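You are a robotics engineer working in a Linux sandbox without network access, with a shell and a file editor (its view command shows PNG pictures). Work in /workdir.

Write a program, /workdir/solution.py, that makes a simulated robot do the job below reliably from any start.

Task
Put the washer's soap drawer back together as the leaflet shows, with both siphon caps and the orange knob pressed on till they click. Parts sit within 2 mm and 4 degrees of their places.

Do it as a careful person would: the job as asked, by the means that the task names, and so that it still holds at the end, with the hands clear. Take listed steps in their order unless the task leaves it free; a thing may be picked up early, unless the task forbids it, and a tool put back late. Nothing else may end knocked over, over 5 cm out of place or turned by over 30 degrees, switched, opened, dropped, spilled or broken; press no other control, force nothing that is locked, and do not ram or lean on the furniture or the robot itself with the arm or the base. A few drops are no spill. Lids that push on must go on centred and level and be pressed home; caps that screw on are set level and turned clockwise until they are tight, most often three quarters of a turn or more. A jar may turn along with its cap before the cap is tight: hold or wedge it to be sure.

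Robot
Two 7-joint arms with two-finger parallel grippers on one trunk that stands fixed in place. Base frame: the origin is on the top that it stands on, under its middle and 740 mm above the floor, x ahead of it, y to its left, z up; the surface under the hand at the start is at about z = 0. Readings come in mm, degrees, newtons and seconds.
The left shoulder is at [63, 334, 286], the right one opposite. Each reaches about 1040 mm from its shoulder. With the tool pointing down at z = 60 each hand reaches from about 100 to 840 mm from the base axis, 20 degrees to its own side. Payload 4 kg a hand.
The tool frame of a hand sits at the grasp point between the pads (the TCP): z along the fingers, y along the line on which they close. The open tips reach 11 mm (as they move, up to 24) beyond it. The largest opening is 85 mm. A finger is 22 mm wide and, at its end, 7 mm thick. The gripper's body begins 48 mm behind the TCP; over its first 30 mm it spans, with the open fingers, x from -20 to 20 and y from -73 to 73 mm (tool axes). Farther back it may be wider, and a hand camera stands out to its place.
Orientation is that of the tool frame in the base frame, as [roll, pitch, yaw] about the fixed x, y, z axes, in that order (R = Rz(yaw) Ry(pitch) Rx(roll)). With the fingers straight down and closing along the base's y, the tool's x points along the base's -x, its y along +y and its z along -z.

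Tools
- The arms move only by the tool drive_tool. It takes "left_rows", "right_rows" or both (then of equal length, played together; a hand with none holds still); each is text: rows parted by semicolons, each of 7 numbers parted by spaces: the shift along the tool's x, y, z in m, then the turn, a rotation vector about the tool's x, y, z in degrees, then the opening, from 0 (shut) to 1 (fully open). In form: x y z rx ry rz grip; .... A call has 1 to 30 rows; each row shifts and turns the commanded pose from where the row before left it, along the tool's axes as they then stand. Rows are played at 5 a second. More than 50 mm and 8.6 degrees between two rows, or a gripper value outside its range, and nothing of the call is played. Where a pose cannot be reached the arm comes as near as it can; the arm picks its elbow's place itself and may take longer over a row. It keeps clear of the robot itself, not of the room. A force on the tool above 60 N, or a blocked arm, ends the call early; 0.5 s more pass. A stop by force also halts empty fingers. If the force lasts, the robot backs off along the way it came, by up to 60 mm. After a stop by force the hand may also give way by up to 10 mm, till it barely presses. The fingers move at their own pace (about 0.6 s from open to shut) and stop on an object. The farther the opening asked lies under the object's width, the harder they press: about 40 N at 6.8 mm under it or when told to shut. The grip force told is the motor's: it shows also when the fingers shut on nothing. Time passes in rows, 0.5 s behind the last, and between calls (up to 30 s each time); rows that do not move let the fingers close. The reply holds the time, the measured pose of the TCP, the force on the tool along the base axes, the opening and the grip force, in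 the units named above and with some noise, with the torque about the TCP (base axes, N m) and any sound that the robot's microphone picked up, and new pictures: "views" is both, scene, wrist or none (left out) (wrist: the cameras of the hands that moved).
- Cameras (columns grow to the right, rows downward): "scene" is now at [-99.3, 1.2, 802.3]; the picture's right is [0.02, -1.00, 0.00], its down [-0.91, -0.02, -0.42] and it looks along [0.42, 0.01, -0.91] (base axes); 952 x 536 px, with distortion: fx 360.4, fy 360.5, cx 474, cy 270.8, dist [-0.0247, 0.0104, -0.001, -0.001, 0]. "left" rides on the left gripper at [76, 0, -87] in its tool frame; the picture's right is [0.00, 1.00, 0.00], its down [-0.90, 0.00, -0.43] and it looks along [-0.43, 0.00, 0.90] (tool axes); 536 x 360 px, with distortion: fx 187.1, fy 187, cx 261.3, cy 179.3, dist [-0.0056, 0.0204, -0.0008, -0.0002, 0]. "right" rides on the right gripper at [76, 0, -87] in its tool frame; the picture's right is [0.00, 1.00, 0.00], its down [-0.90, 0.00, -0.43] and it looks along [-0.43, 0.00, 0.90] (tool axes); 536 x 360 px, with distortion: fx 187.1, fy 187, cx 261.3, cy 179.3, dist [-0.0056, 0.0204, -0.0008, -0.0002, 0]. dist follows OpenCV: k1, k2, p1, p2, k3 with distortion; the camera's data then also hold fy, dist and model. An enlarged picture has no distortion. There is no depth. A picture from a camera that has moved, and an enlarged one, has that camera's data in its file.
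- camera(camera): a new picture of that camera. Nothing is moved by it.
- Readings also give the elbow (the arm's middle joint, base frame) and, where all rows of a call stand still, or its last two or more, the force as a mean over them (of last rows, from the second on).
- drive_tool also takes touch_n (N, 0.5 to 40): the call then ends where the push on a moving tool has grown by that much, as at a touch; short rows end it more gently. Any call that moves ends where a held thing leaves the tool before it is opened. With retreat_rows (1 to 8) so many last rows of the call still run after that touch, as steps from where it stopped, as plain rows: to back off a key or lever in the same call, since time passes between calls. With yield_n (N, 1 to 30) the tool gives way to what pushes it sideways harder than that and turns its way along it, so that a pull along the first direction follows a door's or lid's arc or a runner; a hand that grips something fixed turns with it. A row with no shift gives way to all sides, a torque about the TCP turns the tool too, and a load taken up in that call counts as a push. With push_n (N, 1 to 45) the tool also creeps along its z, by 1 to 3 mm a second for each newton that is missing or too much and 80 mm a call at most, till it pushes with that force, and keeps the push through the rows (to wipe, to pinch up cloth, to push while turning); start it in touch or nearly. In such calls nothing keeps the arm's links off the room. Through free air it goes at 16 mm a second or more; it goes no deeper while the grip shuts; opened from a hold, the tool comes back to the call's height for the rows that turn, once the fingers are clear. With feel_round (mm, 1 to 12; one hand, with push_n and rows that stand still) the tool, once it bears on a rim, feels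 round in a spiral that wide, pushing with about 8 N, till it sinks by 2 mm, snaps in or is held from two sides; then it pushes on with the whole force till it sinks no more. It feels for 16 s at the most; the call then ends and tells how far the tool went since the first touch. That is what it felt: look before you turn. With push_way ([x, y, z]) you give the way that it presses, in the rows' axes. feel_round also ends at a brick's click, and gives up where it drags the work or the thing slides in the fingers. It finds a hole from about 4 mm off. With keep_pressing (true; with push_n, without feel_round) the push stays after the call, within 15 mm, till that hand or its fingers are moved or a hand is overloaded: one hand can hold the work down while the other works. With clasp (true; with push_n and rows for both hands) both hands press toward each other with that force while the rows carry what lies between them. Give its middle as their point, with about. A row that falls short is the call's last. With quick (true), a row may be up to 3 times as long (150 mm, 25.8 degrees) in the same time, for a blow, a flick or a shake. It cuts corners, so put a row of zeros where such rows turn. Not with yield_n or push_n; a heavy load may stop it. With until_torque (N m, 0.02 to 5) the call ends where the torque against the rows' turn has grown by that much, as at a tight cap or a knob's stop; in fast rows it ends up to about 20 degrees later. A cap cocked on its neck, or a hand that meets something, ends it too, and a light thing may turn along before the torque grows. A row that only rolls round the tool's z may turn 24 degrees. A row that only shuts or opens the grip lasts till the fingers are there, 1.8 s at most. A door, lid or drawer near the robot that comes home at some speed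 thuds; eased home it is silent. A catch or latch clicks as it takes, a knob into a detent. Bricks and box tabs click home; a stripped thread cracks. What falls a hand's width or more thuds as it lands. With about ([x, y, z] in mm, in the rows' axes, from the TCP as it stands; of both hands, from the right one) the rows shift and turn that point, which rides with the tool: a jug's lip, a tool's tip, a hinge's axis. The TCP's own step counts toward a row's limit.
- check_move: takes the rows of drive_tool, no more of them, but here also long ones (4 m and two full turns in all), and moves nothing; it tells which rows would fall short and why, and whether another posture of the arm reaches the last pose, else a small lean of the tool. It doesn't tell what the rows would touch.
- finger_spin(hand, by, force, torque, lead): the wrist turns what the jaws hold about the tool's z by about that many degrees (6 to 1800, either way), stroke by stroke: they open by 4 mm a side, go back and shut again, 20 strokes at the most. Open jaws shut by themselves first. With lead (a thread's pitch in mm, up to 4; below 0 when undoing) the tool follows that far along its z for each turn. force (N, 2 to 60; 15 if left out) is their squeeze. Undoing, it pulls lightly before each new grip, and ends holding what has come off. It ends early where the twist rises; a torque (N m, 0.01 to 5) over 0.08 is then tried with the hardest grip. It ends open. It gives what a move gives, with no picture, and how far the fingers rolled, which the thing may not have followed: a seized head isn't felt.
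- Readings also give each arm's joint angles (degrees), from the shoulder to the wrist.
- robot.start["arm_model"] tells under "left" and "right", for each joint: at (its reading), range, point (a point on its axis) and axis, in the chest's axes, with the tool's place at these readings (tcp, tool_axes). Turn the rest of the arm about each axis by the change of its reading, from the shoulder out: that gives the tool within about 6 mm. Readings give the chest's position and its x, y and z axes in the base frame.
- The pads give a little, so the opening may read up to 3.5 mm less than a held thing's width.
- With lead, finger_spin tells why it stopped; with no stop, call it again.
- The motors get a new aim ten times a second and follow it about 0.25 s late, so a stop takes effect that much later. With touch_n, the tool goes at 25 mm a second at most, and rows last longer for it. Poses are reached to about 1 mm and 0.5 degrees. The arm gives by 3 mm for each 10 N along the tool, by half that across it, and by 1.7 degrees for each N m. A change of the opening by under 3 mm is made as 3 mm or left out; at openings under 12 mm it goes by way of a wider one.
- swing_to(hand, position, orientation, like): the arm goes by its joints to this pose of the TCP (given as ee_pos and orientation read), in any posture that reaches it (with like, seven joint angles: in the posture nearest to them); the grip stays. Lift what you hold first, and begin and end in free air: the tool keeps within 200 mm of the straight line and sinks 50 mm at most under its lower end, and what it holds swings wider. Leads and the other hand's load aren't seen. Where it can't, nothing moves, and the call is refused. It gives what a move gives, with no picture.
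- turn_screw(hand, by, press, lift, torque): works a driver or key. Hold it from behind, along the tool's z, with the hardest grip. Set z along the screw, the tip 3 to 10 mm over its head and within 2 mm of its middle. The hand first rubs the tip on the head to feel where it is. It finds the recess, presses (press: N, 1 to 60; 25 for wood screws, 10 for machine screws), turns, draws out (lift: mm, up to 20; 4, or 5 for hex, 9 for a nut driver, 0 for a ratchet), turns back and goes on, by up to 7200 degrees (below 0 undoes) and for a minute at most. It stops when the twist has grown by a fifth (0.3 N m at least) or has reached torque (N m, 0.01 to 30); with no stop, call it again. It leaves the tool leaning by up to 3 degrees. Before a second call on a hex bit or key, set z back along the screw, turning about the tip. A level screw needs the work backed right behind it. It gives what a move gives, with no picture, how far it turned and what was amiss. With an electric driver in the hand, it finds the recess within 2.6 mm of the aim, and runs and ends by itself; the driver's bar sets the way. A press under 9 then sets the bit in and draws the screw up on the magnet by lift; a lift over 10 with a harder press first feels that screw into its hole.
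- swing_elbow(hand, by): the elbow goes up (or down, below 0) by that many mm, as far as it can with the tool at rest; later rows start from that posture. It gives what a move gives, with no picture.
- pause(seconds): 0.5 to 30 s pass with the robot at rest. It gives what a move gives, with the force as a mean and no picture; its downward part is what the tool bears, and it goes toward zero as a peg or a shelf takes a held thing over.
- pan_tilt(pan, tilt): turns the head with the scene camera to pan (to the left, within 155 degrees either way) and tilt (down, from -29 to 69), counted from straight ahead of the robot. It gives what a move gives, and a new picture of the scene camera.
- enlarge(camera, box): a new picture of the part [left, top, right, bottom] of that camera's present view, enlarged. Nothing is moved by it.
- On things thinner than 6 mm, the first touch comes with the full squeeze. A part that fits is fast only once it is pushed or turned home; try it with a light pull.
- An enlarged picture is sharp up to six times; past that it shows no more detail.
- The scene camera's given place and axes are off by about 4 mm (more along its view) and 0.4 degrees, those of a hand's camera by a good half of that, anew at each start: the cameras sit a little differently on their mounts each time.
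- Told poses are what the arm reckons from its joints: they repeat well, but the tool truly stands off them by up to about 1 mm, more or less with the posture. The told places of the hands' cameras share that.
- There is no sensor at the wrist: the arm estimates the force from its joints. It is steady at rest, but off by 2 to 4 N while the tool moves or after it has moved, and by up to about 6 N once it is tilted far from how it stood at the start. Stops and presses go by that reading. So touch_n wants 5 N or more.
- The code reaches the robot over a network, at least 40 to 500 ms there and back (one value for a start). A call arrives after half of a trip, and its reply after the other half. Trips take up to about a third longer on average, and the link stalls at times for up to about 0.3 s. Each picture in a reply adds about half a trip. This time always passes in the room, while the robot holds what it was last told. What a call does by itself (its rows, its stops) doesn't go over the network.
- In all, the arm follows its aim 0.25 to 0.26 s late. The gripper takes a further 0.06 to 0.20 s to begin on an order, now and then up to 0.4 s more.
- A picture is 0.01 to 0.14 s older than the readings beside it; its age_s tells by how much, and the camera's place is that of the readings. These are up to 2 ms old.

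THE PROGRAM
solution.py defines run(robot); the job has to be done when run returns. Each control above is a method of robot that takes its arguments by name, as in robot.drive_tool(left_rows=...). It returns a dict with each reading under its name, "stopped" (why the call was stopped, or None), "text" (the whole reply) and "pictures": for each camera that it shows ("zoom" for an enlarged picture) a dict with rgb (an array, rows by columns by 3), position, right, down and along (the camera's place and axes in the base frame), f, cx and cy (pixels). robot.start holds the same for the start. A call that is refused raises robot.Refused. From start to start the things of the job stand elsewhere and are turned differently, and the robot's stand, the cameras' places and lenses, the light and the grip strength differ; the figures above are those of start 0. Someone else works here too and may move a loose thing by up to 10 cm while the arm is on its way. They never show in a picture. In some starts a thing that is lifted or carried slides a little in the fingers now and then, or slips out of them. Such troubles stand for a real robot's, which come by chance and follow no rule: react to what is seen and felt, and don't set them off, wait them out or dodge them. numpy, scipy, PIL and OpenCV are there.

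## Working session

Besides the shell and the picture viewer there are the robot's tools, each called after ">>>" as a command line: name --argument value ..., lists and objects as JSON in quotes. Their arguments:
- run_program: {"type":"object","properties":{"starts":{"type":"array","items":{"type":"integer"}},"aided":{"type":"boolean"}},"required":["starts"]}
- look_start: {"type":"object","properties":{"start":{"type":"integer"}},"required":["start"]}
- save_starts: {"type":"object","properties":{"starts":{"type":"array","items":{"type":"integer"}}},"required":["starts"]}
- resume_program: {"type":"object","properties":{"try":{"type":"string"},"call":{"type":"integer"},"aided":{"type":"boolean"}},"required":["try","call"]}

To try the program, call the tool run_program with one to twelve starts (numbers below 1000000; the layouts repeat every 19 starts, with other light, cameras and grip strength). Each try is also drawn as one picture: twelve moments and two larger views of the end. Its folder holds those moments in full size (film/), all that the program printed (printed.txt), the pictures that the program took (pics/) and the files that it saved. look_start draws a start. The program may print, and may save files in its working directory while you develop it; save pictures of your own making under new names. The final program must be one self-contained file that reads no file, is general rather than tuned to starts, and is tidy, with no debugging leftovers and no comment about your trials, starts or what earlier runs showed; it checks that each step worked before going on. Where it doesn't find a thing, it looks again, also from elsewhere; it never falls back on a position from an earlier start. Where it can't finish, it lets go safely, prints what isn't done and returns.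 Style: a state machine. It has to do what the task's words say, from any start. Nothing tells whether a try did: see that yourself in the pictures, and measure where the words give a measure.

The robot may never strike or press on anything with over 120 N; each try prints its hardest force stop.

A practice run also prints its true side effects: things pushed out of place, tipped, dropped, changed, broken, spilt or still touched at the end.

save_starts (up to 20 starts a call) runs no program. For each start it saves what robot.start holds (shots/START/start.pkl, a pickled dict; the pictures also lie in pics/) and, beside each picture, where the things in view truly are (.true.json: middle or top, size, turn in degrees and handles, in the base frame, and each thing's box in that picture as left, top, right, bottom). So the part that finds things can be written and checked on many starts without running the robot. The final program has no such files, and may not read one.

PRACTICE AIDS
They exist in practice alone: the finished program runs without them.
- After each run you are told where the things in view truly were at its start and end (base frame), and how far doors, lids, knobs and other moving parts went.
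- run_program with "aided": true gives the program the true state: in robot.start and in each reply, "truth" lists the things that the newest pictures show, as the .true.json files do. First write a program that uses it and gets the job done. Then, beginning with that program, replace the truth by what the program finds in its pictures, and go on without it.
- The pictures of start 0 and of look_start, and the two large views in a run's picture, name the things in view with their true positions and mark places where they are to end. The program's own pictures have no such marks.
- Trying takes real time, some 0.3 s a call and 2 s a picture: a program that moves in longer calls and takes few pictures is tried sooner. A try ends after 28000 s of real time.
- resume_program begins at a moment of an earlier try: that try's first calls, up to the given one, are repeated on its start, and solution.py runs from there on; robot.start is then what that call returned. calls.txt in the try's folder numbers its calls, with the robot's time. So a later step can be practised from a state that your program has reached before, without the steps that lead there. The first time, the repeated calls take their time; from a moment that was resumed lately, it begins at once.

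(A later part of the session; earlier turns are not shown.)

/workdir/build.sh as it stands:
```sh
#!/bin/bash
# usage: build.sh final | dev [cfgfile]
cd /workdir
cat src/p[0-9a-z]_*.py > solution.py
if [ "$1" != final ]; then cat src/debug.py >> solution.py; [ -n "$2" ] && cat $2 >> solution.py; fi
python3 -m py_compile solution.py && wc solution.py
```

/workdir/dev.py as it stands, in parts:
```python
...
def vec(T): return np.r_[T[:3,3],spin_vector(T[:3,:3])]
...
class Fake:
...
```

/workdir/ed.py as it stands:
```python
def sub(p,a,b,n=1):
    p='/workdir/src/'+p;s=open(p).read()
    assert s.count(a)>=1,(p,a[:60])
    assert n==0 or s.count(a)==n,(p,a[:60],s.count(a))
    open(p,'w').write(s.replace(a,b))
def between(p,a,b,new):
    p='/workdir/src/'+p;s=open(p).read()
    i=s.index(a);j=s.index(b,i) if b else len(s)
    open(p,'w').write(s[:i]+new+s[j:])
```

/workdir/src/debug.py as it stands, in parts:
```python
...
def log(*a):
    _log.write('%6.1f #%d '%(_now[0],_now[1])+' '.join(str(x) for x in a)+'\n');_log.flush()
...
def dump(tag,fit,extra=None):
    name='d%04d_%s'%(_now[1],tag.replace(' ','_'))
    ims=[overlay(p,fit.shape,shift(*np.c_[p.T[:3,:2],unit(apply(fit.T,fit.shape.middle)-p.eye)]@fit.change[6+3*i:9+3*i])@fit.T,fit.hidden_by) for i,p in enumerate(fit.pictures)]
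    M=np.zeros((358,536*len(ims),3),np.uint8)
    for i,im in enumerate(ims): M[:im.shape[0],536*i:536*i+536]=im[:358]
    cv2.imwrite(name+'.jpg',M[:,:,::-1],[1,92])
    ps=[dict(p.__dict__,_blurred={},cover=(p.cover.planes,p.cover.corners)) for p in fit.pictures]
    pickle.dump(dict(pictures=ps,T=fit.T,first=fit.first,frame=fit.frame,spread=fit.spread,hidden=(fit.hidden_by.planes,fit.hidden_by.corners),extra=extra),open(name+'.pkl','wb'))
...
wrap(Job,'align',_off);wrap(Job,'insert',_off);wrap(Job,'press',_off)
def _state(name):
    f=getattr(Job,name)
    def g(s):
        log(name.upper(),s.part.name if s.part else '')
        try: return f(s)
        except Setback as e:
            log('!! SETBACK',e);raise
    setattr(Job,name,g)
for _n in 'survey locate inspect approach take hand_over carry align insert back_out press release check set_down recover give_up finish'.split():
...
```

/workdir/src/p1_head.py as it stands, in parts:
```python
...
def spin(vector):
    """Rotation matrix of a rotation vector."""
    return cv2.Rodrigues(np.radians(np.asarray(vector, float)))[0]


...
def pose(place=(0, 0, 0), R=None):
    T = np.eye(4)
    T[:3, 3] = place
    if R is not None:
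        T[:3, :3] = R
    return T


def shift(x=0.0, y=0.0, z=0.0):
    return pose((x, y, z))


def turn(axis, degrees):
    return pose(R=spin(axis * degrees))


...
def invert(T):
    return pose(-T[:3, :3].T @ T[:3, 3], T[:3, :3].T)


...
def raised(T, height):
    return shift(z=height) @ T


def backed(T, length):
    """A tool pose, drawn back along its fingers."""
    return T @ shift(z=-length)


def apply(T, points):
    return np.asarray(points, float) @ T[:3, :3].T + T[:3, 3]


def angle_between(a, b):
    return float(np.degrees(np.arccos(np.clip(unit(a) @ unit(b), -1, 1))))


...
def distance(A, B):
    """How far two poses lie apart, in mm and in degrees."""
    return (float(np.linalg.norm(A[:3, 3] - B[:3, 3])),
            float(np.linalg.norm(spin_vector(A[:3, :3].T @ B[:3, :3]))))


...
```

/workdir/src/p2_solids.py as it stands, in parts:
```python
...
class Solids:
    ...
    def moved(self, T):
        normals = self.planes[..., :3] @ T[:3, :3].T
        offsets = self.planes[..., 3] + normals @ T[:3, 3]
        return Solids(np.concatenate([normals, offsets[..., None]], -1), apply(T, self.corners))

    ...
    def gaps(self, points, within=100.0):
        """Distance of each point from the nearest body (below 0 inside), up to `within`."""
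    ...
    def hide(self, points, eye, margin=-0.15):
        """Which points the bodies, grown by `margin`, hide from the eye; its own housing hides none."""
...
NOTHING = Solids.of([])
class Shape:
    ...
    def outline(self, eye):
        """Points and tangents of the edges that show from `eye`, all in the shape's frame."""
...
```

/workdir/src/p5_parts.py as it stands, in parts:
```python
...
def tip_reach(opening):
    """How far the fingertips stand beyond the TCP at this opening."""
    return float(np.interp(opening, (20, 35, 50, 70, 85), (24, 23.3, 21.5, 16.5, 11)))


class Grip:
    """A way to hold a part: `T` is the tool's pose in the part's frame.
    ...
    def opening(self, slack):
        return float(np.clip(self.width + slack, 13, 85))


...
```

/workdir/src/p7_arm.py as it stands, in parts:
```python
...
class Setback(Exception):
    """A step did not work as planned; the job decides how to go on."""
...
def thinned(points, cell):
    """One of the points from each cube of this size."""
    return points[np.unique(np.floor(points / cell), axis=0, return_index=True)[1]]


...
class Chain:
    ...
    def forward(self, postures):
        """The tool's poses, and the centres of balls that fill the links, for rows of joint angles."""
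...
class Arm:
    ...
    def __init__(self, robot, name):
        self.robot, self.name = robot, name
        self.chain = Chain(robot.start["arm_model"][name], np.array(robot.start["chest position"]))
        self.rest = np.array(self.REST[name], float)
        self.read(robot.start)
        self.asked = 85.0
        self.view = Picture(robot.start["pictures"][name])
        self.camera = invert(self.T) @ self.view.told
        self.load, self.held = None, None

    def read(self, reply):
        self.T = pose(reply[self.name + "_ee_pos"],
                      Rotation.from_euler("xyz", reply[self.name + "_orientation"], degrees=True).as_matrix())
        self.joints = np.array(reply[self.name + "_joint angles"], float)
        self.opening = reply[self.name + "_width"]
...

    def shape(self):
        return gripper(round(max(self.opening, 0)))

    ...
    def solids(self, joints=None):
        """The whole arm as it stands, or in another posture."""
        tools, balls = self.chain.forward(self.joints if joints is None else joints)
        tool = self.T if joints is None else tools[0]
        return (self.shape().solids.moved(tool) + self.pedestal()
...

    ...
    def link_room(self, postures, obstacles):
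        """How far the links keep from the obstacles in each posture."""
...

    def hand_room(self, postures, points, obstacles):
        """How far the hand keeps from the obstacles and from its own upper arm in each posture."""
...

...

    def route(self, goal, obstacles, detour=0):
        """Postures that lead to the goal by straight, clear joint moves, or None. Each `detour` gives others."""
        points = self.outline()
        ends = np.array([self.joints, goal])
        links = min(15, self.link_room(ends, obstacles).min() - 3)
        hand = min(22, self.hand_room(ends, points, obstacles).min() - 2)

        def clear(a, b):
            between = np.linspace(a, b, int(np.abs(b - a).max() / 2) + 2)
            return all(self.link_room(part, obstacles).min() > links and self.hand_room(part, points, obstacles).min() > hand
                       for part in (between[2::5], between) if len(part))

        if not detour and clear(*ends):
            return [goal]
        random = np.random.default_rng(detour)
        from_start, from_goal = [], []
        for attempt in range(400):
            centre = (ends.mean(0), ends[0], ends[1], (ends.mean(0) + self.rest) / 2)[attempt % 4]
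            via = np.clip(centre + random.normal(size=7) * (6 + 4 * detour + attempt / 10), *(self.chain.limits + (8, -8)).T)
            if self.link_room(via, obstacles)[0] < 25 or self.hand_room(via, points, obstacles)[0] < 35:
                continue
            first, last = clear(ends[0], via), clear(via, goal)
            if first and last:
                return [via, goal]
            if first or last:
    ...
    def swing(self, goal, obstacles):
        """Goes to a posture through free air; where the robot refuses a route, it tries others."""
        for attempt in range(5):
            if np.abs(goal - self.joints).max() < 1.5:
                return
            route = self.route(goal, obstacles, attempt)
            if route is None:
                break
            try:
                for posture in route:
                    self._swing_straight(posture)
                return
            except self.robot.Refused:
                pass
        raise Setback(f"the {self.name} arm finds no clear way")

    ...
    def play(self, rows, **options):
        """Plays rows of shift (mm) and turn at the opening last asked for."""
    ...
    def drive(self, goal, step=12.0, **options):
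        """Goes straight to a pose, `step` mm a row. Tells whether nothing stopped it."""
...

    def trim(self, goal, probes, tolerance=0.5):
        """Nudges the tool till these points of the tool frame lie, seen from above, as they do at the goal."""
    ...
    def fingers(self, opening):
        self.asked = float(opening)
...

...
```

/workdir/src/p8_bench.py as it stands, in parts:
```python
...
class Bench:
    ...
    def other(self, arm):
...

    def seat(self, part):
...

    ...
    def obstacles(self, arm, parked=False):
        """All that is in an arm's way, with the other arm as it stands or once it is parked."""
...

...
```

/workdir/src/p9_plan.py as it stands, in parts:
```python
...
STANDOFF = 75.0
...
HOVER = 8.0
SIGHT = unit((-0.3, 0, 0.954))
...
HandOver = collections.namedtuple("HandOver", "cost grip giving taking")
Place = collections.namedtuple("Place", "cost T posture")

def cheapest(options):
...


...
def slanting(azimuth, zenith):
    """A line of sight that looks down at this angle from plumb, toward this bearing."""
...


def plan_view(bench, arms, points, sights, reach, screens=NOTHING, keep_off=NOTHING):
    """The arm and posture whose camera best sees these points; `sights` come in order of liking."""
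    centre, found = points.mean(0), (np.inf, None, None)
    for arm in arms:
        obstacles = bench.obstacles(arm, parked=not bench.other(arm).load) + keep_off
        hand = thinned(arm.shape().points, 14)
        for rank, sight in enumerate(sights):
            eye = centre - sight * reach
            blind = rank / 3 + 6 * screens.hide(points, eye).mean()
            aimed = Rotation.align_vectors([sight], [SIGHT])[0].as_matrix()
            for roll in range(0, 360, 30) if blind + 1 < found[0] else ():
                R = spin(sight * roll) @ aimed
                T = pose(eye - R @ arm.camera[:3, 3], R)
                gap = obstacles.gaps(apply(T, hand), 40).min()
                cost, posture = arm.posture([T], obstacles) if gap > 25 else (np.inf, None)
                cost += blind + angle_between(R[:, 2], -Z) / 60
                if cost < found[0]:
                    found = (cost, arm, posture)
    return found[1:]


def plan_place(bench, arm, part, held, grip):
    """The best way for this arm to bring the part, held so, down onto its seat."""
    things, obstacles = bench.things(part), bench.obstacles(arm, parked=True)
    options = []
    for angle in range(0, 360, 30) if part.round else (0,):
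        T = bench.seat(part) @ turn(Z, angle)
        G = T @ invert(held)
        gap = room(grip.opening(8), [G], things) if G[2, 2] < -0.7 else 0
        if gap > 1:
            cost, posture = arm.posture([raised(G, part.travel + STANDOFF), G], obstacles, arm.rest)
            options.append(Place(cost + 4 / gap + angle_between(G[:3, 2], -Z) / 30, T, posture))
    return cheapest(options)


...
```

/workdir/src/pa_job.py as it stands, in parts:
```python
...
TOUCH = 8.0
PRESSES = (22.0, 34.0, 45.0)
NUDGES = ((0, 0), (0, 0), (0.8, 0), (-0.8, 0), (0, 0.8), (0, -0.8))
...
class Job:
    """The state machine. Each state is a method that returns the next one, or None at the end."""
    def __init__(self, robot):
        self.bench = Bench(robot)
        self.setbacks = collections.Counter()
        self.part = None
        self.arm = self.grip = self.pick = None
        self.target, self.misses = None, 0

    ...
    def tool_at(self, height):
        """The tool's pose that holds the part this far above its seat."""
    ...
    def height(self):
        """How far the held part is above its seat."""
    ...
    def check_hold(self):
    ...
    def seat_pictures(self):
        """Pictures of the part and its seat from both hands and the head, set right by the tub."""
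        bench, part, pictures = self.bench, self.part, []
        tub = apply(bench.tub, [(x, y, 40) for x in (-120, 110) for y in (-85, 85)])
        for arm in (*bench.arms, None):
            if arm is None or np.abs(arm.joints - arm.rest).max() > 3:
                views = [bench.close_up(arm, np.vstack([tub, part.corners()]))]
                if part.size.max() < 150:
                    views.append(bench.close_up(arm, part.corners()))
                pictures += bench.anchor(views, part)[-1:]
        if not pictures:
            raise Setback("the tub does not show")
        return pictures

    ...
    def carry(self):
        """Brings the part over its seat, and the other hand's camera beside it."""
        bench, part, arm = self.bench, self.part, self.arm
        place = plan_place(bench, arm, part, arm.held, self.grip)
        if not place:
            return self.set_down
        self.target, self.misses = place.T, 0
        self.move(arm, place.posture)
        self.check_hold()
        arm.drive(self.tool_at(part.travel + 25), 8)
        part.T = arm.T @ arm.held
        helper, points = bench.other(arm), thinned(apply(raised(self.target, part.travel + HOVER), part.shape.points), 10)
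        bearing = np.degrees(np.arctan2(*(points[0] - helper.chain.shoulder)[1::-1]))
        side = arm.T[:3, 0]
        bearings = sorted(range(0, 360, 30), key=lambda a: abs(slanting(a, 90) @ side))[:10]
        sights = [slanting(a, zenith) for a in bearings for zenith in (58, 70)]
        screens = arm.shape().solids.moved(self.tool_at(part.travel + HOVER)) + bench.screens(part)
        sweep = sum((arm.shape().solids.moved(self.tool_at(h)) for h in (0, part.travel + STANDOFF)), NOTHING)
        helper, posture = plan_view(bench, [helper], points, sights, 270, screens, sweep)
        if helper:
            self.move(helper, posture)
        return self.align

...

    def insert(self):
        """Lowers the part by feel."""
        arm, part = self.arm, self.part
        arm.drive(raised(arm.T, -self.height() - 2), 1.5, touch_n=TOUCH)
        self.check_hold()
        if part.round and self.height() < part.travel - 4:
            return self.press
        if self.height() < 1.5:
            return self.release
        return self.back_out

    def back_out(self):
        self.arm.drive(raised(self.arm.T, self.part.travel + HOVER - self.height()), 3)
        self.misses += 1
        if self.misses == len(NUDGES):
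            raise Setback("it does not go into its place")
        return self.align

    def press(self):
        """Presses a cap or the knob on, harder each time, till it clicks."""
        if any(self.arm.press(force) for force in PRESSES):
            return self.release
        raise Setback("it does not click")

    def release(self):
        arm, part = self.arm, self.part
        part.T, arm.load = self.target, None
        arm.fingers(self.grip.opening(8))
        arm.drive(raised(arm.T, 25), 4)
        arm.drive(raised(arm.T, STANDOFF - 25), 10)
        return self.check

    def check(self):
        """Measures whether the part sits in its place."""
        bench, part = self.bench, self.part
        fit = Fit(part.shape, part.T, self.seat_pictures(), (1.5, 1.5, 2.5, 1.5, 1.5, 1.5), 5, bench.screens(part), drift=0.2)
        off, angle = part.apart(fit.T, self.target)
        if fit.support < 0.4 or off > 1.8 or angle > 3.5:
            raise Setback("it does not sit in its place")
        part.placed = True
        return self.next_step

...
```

```bash
cd /workdir
python3 - <<'EOF'
from ed import *
sub('debug.py',"""        log(name.upper(),s.part.name if s.part else '')
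""","""        log(name.upper(),s.part.name if s.part else '');snap(s,name)
""")
sub('debug.py',"""            log('!! SETBACK',e);raise
""","""            log('!! SETBACK',e);snap(s,'x');raise
""")
sub('debug.py',"def _state(name):","""def snap(j,tag):
    b=j.bench;ix=lambda p:None if p is None else b.parts.index(p)
    g=j.grip
    pickle.dump(dict(model={k:b.robot.start[k] for k in('arm_model','chest position')},tub=b.tub,leaflet=b.leaflet,mounts=b.mounts,white=b.white,part=ix(j.part),
        parts=[dict(T=p.T,guesses=p.guesses,placed=p.placed) for p in b.parts],
        arms=[dict(T=a.T,joints=a.joints,opening=a.opening,asked=a.asked,camera=a.camera,held=a.held,load=ix(a.load)) for a in b.arms],
        arm=None if j.arm is None else b.arms.index(j.arm),target=j.target,
        grip=g and (j.part.grips.index(g) if j.part and g in j.part.grips else (g.T,g.width,g.cost,g.placing))),open('s%04d_%s.pkl'%(_now[1],tag),'wb'))
def _state(name):""")
EOF
cat >> dev.py <<'EOF'
def S(run,s,n,tag='*'):
    d=pickle.load(open(sorted(glob.glob(f'/workdir/runs/{run:03d}_start{s}/s{n:04d}_{tag}.pkl'))[0],'rb'))
    r=Fake(s%19);r.start.update(d['model']);j=Job(r);b=j.bench
    b.tub,b.leaflet,b.mounts,b.white=d['tub'],d['leaflet'],d['mounts'],d['white']
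    for p,x in zip(b.parts,d['parts']): p.__dict__.update(x)
    for a,x in zip(b.arms,d['arms']):
        a.__dict__.update(x);a.load=None if x['load'] is None else b.parts[x['load']]
    j.part=None if d['part'] is None else b.parts[d['part']];j.arm=None if d['arm'] is None else b.arms[d['arm']];j.target=d['target']
    g=d['grip'];j.grip=None if g is None else j.part.grips[g] if isinstance(g,int) else Grip(*g)
    return j,b
EOF
grep -A2 -E "^#(63|64|65|66|151|152|153|154) " runs/009_start4/all.txt | cut -c1-200
```

```text
#63 116.3 drive_tool ['left_rows']
    l [330.1, 344.2, 194.7] [179.8, 45.0, 89.7] q [-37.8, 24.2, 4.2, 120.2, -35.1, 73.2, -25.8] F [-0.2, -1.4, 0.1] w 30.4
    r [329.9, 251.4, 159.0] [-134.5, -0.2, 0.4] q [49.0, 37.5, -5.8, 104.0, -89.2, 22.4, 29.2] F [-2.7, -0.3, -1.1] w 20.8
#64 118.8 swing_to {'hand': 'left', 'like': [-35.0, 0.0, 0.0, 80.0, 0.0, 100.0, 0.0]}
    l [314.4, 506.9, 452.0] [180.0, 0.1, 35.0] q [-34.2, 0.1, 0.9, 79.8, 0.0, 100.2, 0.1] F [-0.3, -0.3, 0.9] w 30.4
    r [329.9, 251.4, 158.9] [-134.5, -0.2, 0.4] q [49.0, 37.5, -5.8, 104.0, -89.2, 22.4, 29.2] F [-2.7, -0.3, -1.1] w 20.8
#65 124.2 swing_to {'hand': 'right', 'like': [47.97212010916746, 34.202497736951074, 0.005785032652792211, 85.65436884290649, -0.05838580478067776, 60.28189620834875, 42.18852615513465]}
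    l [314.5, 506.9, 451.6] [179.9, 0.1, 35.0] q [-34.2, 0.0, 0.9, 80.0, -0.1, 100.0, 0.1] F [-0.8, -0.1, 1.4] w 30.4
    r [399.1, 48.9, 167.9] [-179.9, -0.1, 89.9] q [49.1, 34.1, 1.9, 85.8, -1.4, 60.1, 43.0] F [-1.7, -0.7, -0.5] w 20.8
#66 126.2 drive_tool ['right_rows']
    l [314.4, 506.9, 451.6] [179.9, 0.0, 35.0] q [-34.2, 0.0, 0.9, 80.0, -0.1, 100.0, 0.1] F [-0.8, -0.1, 1.4] w 30.4
    r [398.6, 48.1, 117.2] [-179.9, -0.1, 90.4] q [48.7, 37.9, 1.3, 89.6, -1.1, 52.6, 43.4] F [-0.2, 0.4, 1.5] w 20.8
--
#151 277.9 drive_tool ['right_rows']
    l [314.4, 506.6, 452.1] [179.8, -0.1, 35.0] q [-29.5, -0.2, 5.6, 80.1, -0.1, 100.0, 0.2] F [0.4, -1.0, 0.4] w 30.4
    r [406.2, -210.4, 148.9] [-179.9, -0.1, 20.5] q [17.8, 20.1, -1.2, 115.1, 0.4, 44.8, 1.3] F [-0.4, -0.4, -0.5] w 20.8
#152 278.7 swing_to {'hand': 'left', 'like': [-35.0, 0.0, 0.0, 80.0, 0.0, 100.0, 0.0]}
    l [314.4, 506.6, 452.1] [179.8, -0.1, 35.0] q [-29.5, -0.2, 5.6, 80.1, -0.1, 100.0, 0.2] F [0.4, -1.0, 0.4] w 30.4
    r [406.2, -210.5, 148.5] [-179.9, 0.0, 20.5] q [17.8, 20.1, -1.1, 115.1, 0.4, 44.8, 1.3] F [-0.6, -0.5, -0.7] w 20.8
#153 281.5 swing_to {'hand': 'right', 'like': [47.98299566872779, 34.08095109307896, 0.005655059844253011, 85.80184255668155, -0.04085253433773212, 60.10287516481856, 41.960614263683375]}
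    l [314.4, 506.7, 452.1] [179.8, -0.1, 35.0] q [-29.5, -0.2, 5.6, 80.2, -0.1, 100.0, 0.2] F [0.3, -1.0, 0.4] w 30.4
    r [399.1, 48.4, 167.8] [180.0, -0.2, 90.0] q [46.8, 34.1, -1.8, 86.0, 1.0, 59.9, 41.2] F [0.6, -1.0, -0.3] w 20.8
#154 283.4 drive_tool ['right_rows']
    l [314.4, 506.6, 452.1] [179.8, -0.1, 35.0] q [-29.5, -0.2, 5.6, 80.2, -0.1, 100.0, 0.2] F [0.3, -1.0, 0.4] w 30.4
    r [398.8, 48.4, 118.6] [180.0, -0.2, 89.9] q [46.7, 37.8, -2.0, 89.5, 1.4, 52.6, 40.8] F [0.5, 0.6, -0.5] w 20.8
```

```bash
cd /workdir && cat > m19.py <<'EOF'
from dev import *
j=Job(Fake(4));b=j.bench
b.tub=shift(330.2,90.7);b.leaflet=b.tub@shift(160,0,2.5)@turn(Y,30)
L,R=b.arms
for a,q in((L,[-34.2,0,.9,80,-.1,100,.1]),(R,[48.7,37.9,1.3,89.6,-1.1,52.6,43.4])):
    a.joints=np.array(q,float);a.T=a.chain.forward(a.joints)[0][0]
L.opening=30.4;R.opening=20.8
part=b.parts[0];R.load=part;R.held=invert(part.grips[0].T);j.target=b.seat(part)@turn(Z,90);j.arm=R;j.part=part;part.T=R.T@R.held
j.target=pose(b.seat(part)[:3,3],part.T[:3,:3])
arm=R;bench=b;self=j
helper, points = bench.other(arm), thinned(apply(raised(self.target, part.travel + HOVER), part.shape.points), 10)
side = arm.T[:3, 0]
bearings = sorted(range(0, 360, 30), key=lambda a: abs(slanting(a, 90) @ side))[:10]
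sights = [slanting(a, zenith) for a in bearings for zenith in (58, 70)]
screens = arm.shape().solids.moved(self.tool_at(part.travel + HOVER)) + bench.screens(part)
sweep = sum((arm.shape().solids.moved(self.tool_at(h)) for h in (0, part.travel + STANDOFF)), NOTHING)
helper, posture = plan_view(bench, [helper], points, sights, 270, screens, sweep)
print(posture,vec(L.chain.forward(posture)[0][0]))
obs=b.obstacles(L)
path=np.linspace(L.joints,posture,15)
print(L.link_room(path,obs));print(L.hand_room(path,L.outline(),obs))
print(L.chain.forward(path)[0][:,:3,3])
t=time.time();print(L.route(posture,obs),time.time()-t)
EOF
python3 m19.py
```

```text
[ 63.99  30.38 -29.41 109.89  54.69  75.49   9.77] [287.83   3.02 199.17 -55.57 126.39  -2.62]
[ 62.    62.    62.    62.    62.    62.    62.    62.    36.6  -19.18 -58.27 -35.7   12.76  48.46  36.52]
[ 40.    40.    40.    40.    40.    40.    40.    28.81  -5.83 -31.5  -42.51 -30.38 -39.52  -2.13  33.12]
[[314.51 506.66 451.7 ]
 [334.61 484.82 428.95]
 [352.63 460.45 407.4 ]
 [368.57 433.7  387.04]
 [382.37 404.57 367.8 ]
 [393.86 372.95 349.57]
 [402.7  338.7  332.17]
 [408.35 301.73 315.41]
 [410.07 262.05 299.1 ]
 [406.97 219.91 282.99]
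 [398.08 175.84 266.89]
 [382.42 130.72 250.6 ]
 [359.16  85.79 233.95]
 [327.71  42.6  216.83]
 [287.83   3.02 199.17]]
None 1.2575364112854004
```

```bash
cd /workdir && grep -A2 -E "^#(104|105|106|107) " runs/009_start6/all.txt | cut -c1-220; ls runs/009_start6 | head -50; ls runs/009_start6/film | head -20
```

```text
#106 239.3 swing_to {'hand': 'left', 'like': [-35.0, 0.0, 0.0, 80.0, 0.0, 100.0, 0.0]}
    l [313.8, 506.3, 451.9] [179.9, 0.1, 34.8] q [-27.0, -0.2, 8.1, 80.2, 0.0, 100.1, 0.2] F [1.0, 0.5, -0.6] w 0.0
    r [370.3, -328.3, 451.7] [-180.0, 0.2, 0.3] q [6.5, 0.0, 6.5, 80.0, 0.0, 100.2, 0.2] F [1.2, 0.2, -1.7] w 31.3
#107 243.4 swing_to {'hand': 'right', 'like': [77.48662154336212, 18.408632129290435, 0.09660136895560509, 133.2838012240225, 19.157283173256666, 48.562672523444526, 65.37302462709569]}
    l [313.8, 506.3, 451.9] [179.9, 0.1, 34.8] q [-27.0, -0.2, 8.1, 80.2, 0.0, 100.1, 0.2] F [1.9, 0.9, 0.1] w 0.0
    r [212.4, -169.4, 147.4] [-166.8, 21.8, 157.6] q [73.5, 15.1, -0.5, 132.3, 25.3, 51.9, 61.9] F [5.8, -4.0, 7.9] w 31.6
all.txt
calls.txt
d0035_measure_blue_siphon_cap.jpg
d0035_measure_blue_siphon_cap.pkl
d0035_measure_yellow_siphon_cap.jpg
d0035_measure_yellow_siphon_cap.pkl
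d0039_pre_yellow_siphon_cap.jpg
d0039_pre_yellow_siphon_cap.pkl
d0048_load_yellow_siphon_cap.jpg
d0048_load_yellow_siphon_cap.pkl
d0052_load_yellow_siphon_cap.jpg
d0052_load_yellow_siphon_cap.pkl
d0069_load_yellow_siphon_cap.jpg
d0069_load_yellow_siphon_cap.pkl
d0076_load_yellow_siphon_cap.jpg
d0076_load_yellow_siphon_cap.pkl
d0099_measure_yellow_siphon_cap.jpg
d0099_measure_yellow_siphon_cap.pkl
film
film.png
log.txt
pics
printed.txt
solution.py
00_0s.png
01_16s.png
02_36s.png
03_49s.png
04_68s.png
05_85s.png
06_110s.png
07_133s.png
08_163s.png
09_183s.png
10_222s.png
11_250s.png
```

View /workdir/runs/009_start6/film.png

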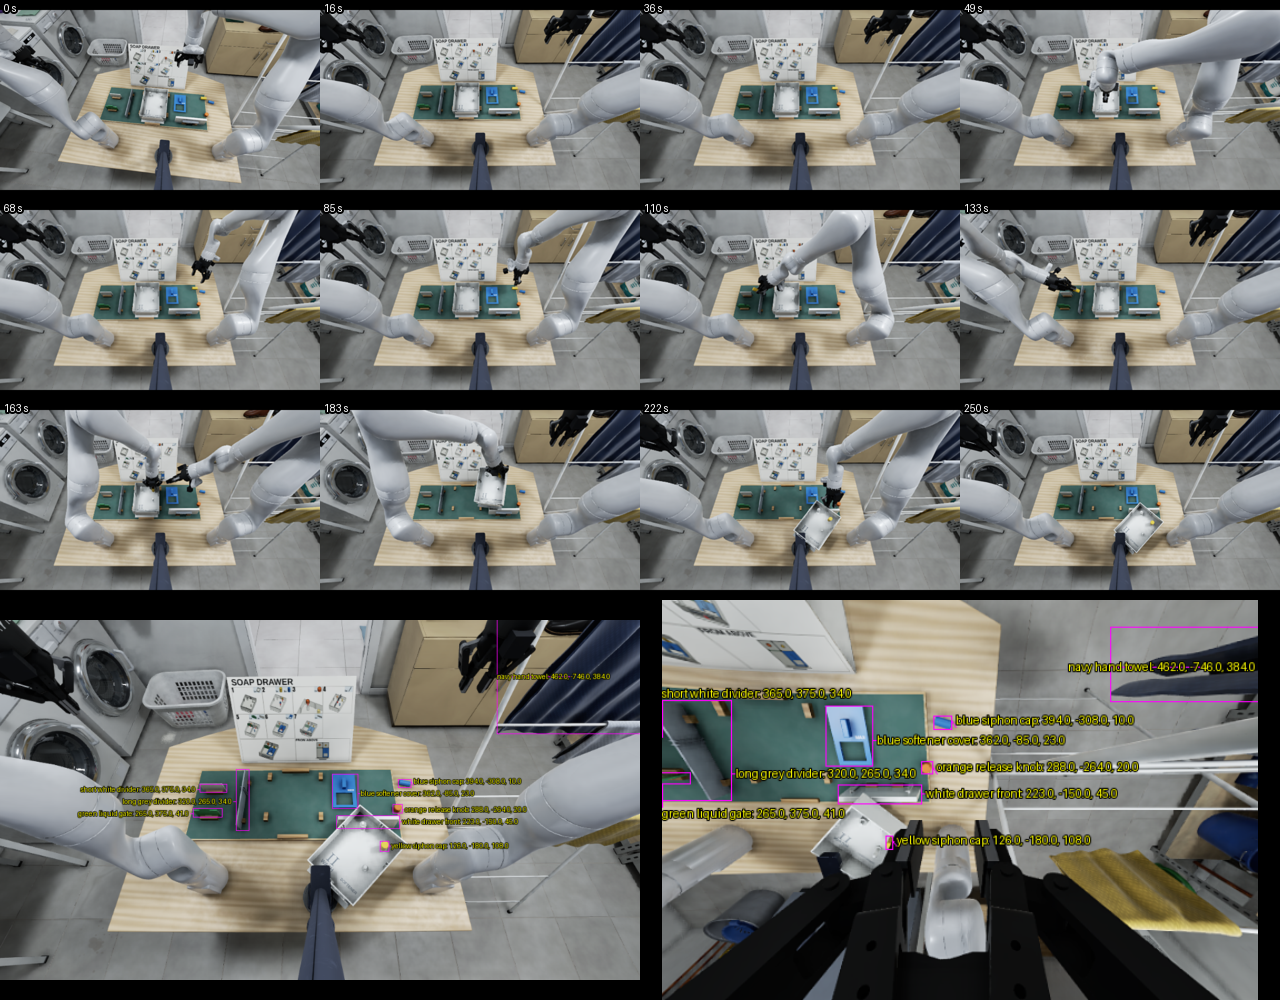

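```bash
cd /workdir && python3 - <<'EOF'
from ed import *
sub('p7_arm.py',"""        self.load, self.held = None, None

    def read(self, reply):
""","""        self.load, self.held = None, None

    def read(self, reply):
        self.clicked = any(word in reply["text"].partition("heard")[2].split("\\n")[0] for word in ("snap", "click"))
""")
sub('p7_arm.py',"""    def shape(self):
""","""    def stands_at(self, posture):
        tools, balls = self.chain.forward([self.joints, posture])
        return np.abs(balls[0] - balls[1]).max() < 10 and max(distance(*tools)) < 3

    def shape(self):
""")
sub('p7_arm.py',"if np.abs(goal - self.joints).max() < 1.5:","if self.stands_at(goal):")
between('p7_arm.py',"    def press(self","","""    def press(self, force):
        \"\"\"Pushes along the tool with this force. Tells whether a click was heard.\"\"\"
        self.play([np.zeros(6)] * 6, push_n=force)
        return self.clicked
""")
between('p9_plan.py',"def plan_view","def plan_place",'''def plan_view(bench, arms, points, sights, reach, screens=NOTHING, keep_off=NOTHING):
    """The arm and posture whose camera best sees these points; `sights` come in order of liking."""
    centre, views = points.mean(0), []
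    obstacles = {arm: bench.obstacles(arm, parked=not bench.other(arm).load) for arm in arms}
    for arm in arms:
        hand, avoided = thinned(arm.shape().points, 14), obstacles[arm] + keep_off
        for rank, sight in enumerate(sights):
            eye = centre - sight * reach
            blind = rank / 3 + 6 * screens.hide(points, eye).mean()
            aimed = Rotation.align_vectors([sight], [SIGHT])[0].as_matrix()
            options = []
            for roll in range(0, 360, 30):
                R = spin(sight * roll) @ aimed
                T = pose(eye - R @ arm.camera[:3, 3], R)
                if avoided.gaps(apply(T, hand), 40).min() > 25:
                    cost, posture = arm.posture([T], avoided)
                    options.append(View(cost + blind + angle_between(R[:, 2], -Z) / 60, arm, posture))
            views += filter(None, [cheapest(options)])
    views.sort(key=lambda view: view.cost)
    for attempts in (0, 100):
        for view in views[:10]:
            if (attempts or view.cost < views[0].cost + 1.5) and view.arm.route(view.posture, obstacles[view.arm], 0, attempts):
                return view.arm, view.posture
    return None, None


''')
sub('p9_plan.py','''Place = collections''','''View = collections.namedtuple("View", "cost arm posture")
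Place = collections''')
sub('p7_arm.py',"def route(self, goal, obstacles, detour=0):","def route(self, goal, obstacles, detour=0, attempts=400):")
sub('p7_arm.py',"for attempt in range(400):","for attempt in range(attempts):")
sub('pa_job.py',"if arm is None or np.abs(arm.joints - arm.rest).max() > 3:","if arm is None or not arm.stands_at(arm.rest):")
sub('pa_job.py',"""        bearing = np.degrees(np.arctan2(*(points[0] - helper.chain.shoulder)[1::-1]))
        side""","""        side""")
between('pa_job.py',"    def insert(self):","    def check(self):",'''    def insert(self):
        """Lowers the part by feel."""
        arm, part = self.arm, self.part
        arm.drive(raised(arm.T, -self.height() - 2), 1.5, touch_n=TOUCH)
        self.clicked = arm.clicked
        self.check_hold()
        return self.release if self.height() < (part.travel - 4 if part.round else 1.5) else self.back_out

    def back_out(self):
        self.arm.drive(raised(self.arm.T, self.part.travel + HOVER - self.height()), 3)
        self.misses += 1
        if self.misses == len(NUDGES):
            raise Setback("it does not go into its place")
        return self.align

    def release(self):
        arm, part = self.arm, self.part
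        part.T, arm.load = raised(self.target, max(self.height(), 0)), None
        arm.fingers(self.grip.opening(8))
        arm.drive(backed(arm.T, 25), 4)
        arm.drive(raised(arm.T, STANDOFF - 25), 10)
        return self.press if part.round and not self.clicked else self.check

    def press(self):
        """Presses a cap or the knob on with the shut fingertips, harder each time, till it clicks."""
        arm, part = self.arm, self.part
        upright = Rotation.align_vectors([-Z], [arm.T[:3, 2]])[0].as_matrix() @ arm.T[:3, :3]
        home = pose(apply(self.target, Z * (part.size[2] + tip_reach(0))), upright)
        above = raised(home, part.T[2, 3] - self.target[2, 3] + HOVER)
        arm.fingers(0)
        arm.drive(above, 8)
        arm.trim(above, [Z * 24], 0.8)
        touched = not arm.drive(raised(home, -3), 1.5, touch_n=TOUCH)
        clicked = arm.clicked or touched and any(arm.press(force) for force in PRESSES)
        arm.drive(raised(arm.T, STANDOFF), 8)
        if not clicked:
            raise Setback("it does not click")
        part.T = self.target
        return self.check

''')
sub('pa_job.py',"self.target, self.misses = None, 0","self.target, self.misses, self.clicked = None, 0, False")
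sub('pa_job.py',"PRESSES = (22.0, 34.0, 45.0)","PRESSES = (25.0, 35.0, 45.0)")
EOF
python3 m19.py | head -3; ./build.sh dev; python3 -c "
import pickle;d=pickle.load(open('/workdir/shots/0/start.pkl','rb'));print(d.keys())"
```

```text
[-34.67  54.77   0.09 135.23 -70.3   69.14 -91.91] [ 358.67  204.7   126.94   29.62 -141.9   106.7 ]
[62. 62. 62. 62. 62. 62. 62. 62. 62. 62. 62. 62. 62. 62. 62.]
[40.   40.   40.   40.   40.   40.   40.   40.   40.   40.   40.   40.   40.   40.   36.62]
 1993 11462 97173 solution.py
dict_keys(['stopped', 'text', 'time_s', 'left_ee_pos', 'left_orientation', 'left_force', 'left_torque', 'left_width', 'left_gripper_force', 'left_joint angles', 'left_elbow', 'right_ee_pos', 'right_orientation', 'right_force', 'right_torque', 'right_width', 'right_gripper_force', 'right_joint angles', 'right_elbow', 'chest position', 'chest axes', 'head pan, tilt', 'pictures', 'arm_model'])
```

>>> run_program --starts '[1,3,4,6]' --aided true

```text
start 1: the program ran to its end; ended at 382 s after 205 calls; force stops 0; side effects: none; picture: runs/010_start1/film.png
truly, at the start (base frame, mm): long grey divider middle [320.0, 215.0, 34.0], turned -90.0 degrees; short white divider middle [365.0, 325.0, 34.0], turned -90.0 degrees; green liquid gate middle [265.0, 325.0, 41.0], turned -90.0 degrees; blue softener cover middle [362.0, -135.0, 23.0], turned -90.0 degrees; white drawer front middle [222.0, -200.0, 45.0], turned -90.0 degrees; blue siphon cap middle [424.0, -358.0, 10.0], turned -94.0 degrees; yellow siphon cap middle [518.0, -335.0, 10.0], turned 172.0 degrees; orange release knob middle [377.0, -236.0, 20.0], turned 26.0 degrees; soap drawer leaflet middle [581.0, 54.0, 133.0], turned -92.0 degrees; soap drawer tub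 middle [319.0, 40.0, 37.0], turned -90.0 degrees; green work board middle [320.0, 40.0, 12.0], turned -90.0 degrees
truly, at the end (base frame, mm): long grey divider middle [320.0, 215.0, 34.0], turned -90.0 degrees; short white divider middle [365.0, 325.0, 34.0], turned -90.0 degrees; green liquid gate middle [265.0, 325.0, 41.0], turned -90.0 degrees; blue softener cover middle [362.0, -135.0, 23.0], turned -90.0 degrees; white drawer front middle [222.0, -200.0, 45.0], turned -90.0 degrees; blue siphon cap middle [318.0, -2.0, 37.0], turned -179.0 degrees; yellow siphon cap middle [399.0, -2.0, 37.0], turned 135.0 degrees; orange release knob middle [472.0, -61.0, 17.0], turned -164.0 degrees
orange knob: a swing was stopped: stopped (right hand): the held thing left the tool; the commanded pose is now the measured one
orange knob: it is not where it showed before
orange knob: it is not where it showed before
orange knob: it is not where it showed before
Not done: orange knob, long divider, green gate, short divider, softener cover, drawer front

start 3: the program ran to its end; ended at 779 s after 471 calls; force stops 0; side effects: none; picture: runs/010_start3/film.png
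truly, at the start (base frame, mm): long grey divider middle [272.0, 251.0, 15.0], turned -82.0 degrees; short white divider middle [315.0, 325.0, 34.0], turned -90.0 degrees; green liquid gate middle [215.0, 325.0, 41.0], turned -90.0 degrees; blue softener cover middle [376.0, -157.0, 23.0], turned -173.0 degrees; white drawer front middle [172.0, -200.0, 45.0], turned -90.0 degrees; blue siphon cap middle [341.0, -298.0, 19.0], turned -165.0 degrees; yellow siphon cap middle [388.0, -352.0, 10.0], turned 142.0 degrees; orange release knob middle [243.0, -315.0, 20.0], turned 17.0 degrees; soap drawer leaflet middle [540.0, 46.0, 133.0], turned -90.0 degrees; soap drawer tub middle [269.0, 40.0, 37.0], turned -90.0 degrees; green work board middle [270.0, 40.0, 12.0], turned -90.0 degrees
truly, at the end (base frame, mm): long grey divider middle [281.0, 40.0, 38.0], turned -90.0 degrees; short white divider middle [311.0, -2.0, 38.0], turned -90.0 degrees; green liquid gate middle [310.0, 81.0, 45.0], turned -90.0 degrees; blue softener cover middle [241.0, -3.0, 72.0], turned -90.0 degrees; white drawer front middle [153.0, 40.0, 48.0], turned -90.0 degrees; blue siphon cap middle [268.0, -2.0, 37.0], turned -180.0 degrees; yellow siphon cap middle [349.0, -3.0, 37.0], turned 90.0 degrees; orange release knob middle [355.0, 81.0, 60.0], turned 66.0 degrees
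The soap drawer is together.

start 4: the program ran to its end; ended at 691 s after 467 calls; force stops 0; side effects: none; picture: runs/010_start4/film.png
truly, at the start (base frame, mm): long grey divider middle [320.0, 265.0, 34.0], turned -90.0 degrees; short white divider middle [365.0, 375.0, 34.0], turned -90.0 degrees; green liquid gate middle [265.0, 375.0, 41.0], turned -90.0 degrees; blue softener cover middle [362.0, -85.0, 23.0], turned -90.0 degrees; white drawer front middle [117.0, -149.0, 36.0], turned -91.0 degrees; blue siphon cap middle [512.0, -242.0, 10.0], turned -163.0 degrees; yellow siphon cap middle [443.0, -183.0, 19.0], turned -118.0 degrees; orange release knob middle [368.0, -306.0, 11.0], turned 119.0 degrees; soap drawer tub middle [319.0, 90.0, 37.0], turned -90.0 degrees; soap drawer leaflet middle [590.0, 90.0, 133.0], turned -90.0 degrees; green work board middle [320.0, 90.0, 12.0], turned -90.0 degrees
truly, at the end (base frame, mm): long grey divider middle [331.0, 90.0, 38.0], turned -90.0 degrees; short white divider middle [361.0, 49.0, 38.0], turned -90.0 degrees; green liquid gate middle [361.0, 132.0, 45.0], turned -90.0 degrees; blue softener cover middle [291.0, 48.0, 72.0], turned -90.0 degrees; white drawer front middle [203.0, 90.0, 48.0], turned -90.0 degrees; blue siphon cap middle [319.0, 48.0, 37.0], turned -137.0 degrees; yellow siphon cap middle [400.0, 48.0, 37.0], turned -180.0 degrees; orange release knob middle [404.0, 132.0, 60.0], turned 140.0 degrees; navy hand towel middle [462.0, -746.0, 384.0], its own corners [[450.0, -548.0, 210.0], [454.0, -935.0, 219.0], [466.0, -946.0, 212.0], [478.0, -568.0, 219.0]], 6% lying open
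softener cover: the fingers missed it
drawer front: it does not sit in its place
drawer front: it does not show
drawer front: it does not show
drawer front: it does not show
Not done: drawer front

start 6: the program ran to its end; ended at 881 s after 493 calls; force stops 0; side effects: none; picture: runs/010_start6/film.png
truly, at the start (base frame, mm): long grey divider middle [320.0, 265.0, 34.0], turned -90.0 degrees; short white divider middle [365.0, 375.0, 34.0], turned -90.0 degrees; green liquid gate middle [265.0, 375.0, 41.0], turned -90.0 degrees; blue softener cover middle [362.0, -85.0, 23.0], turned -90.0 degrees; white drawer front middle [222.0, -150.0, 45.0], turned -90.0 degrees; blue siphon cap middle [394.0, -308.0, 10.0], turned 75.0 degrees; yellow siphon cap middle [417.0, -254.0, 19.0], turned 89.0 degrees; orange release knob middle [288.0, -264.0, 20.0], turned 62.0 degrees; soap drawer leaflet middle [590.0, 90.0, 133.0], turned -90.0 degrees; soap drawer tub middle [319.0, 90.0, 37.0], turned -90.0 degrees; green work board middle [320.0, 90.0, 12.0], turned -90.0 degrees
truly, at the end (base frame, mm): long grey divider middle [331.0, 89.0, 38.0], turned -90.0 degrees; short white divider middle [361.0, 47.0, 38.0], turned -90.0 degrees; green liquid gate middle [361.0, 131.0, 45.0], turned -90.0 degrees; blue softener cover middle [291.0, 48.0, 72.0], turned -90.0 degrees; white drawer front middle [203.0, 89.0, 48.0], turned -90.0 degrees; yellow siphon cap middle [399.0, 47.0, 37.0], turned -91.0 degrees; orange release knob middle [405.0, 131.0, 60.0], turned 104.0 degrees; navy hand towel middle [462.0, -746.0, 384.0], its own corners [[450.0, -548.0, 210.0], [454.0, -935.0, 219.0], [466.0, -946.0, 212.0], [478.0, -568.0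, 219.0]], 6% lying open
softener cover: it has been moved
The soap drawer is together.
```

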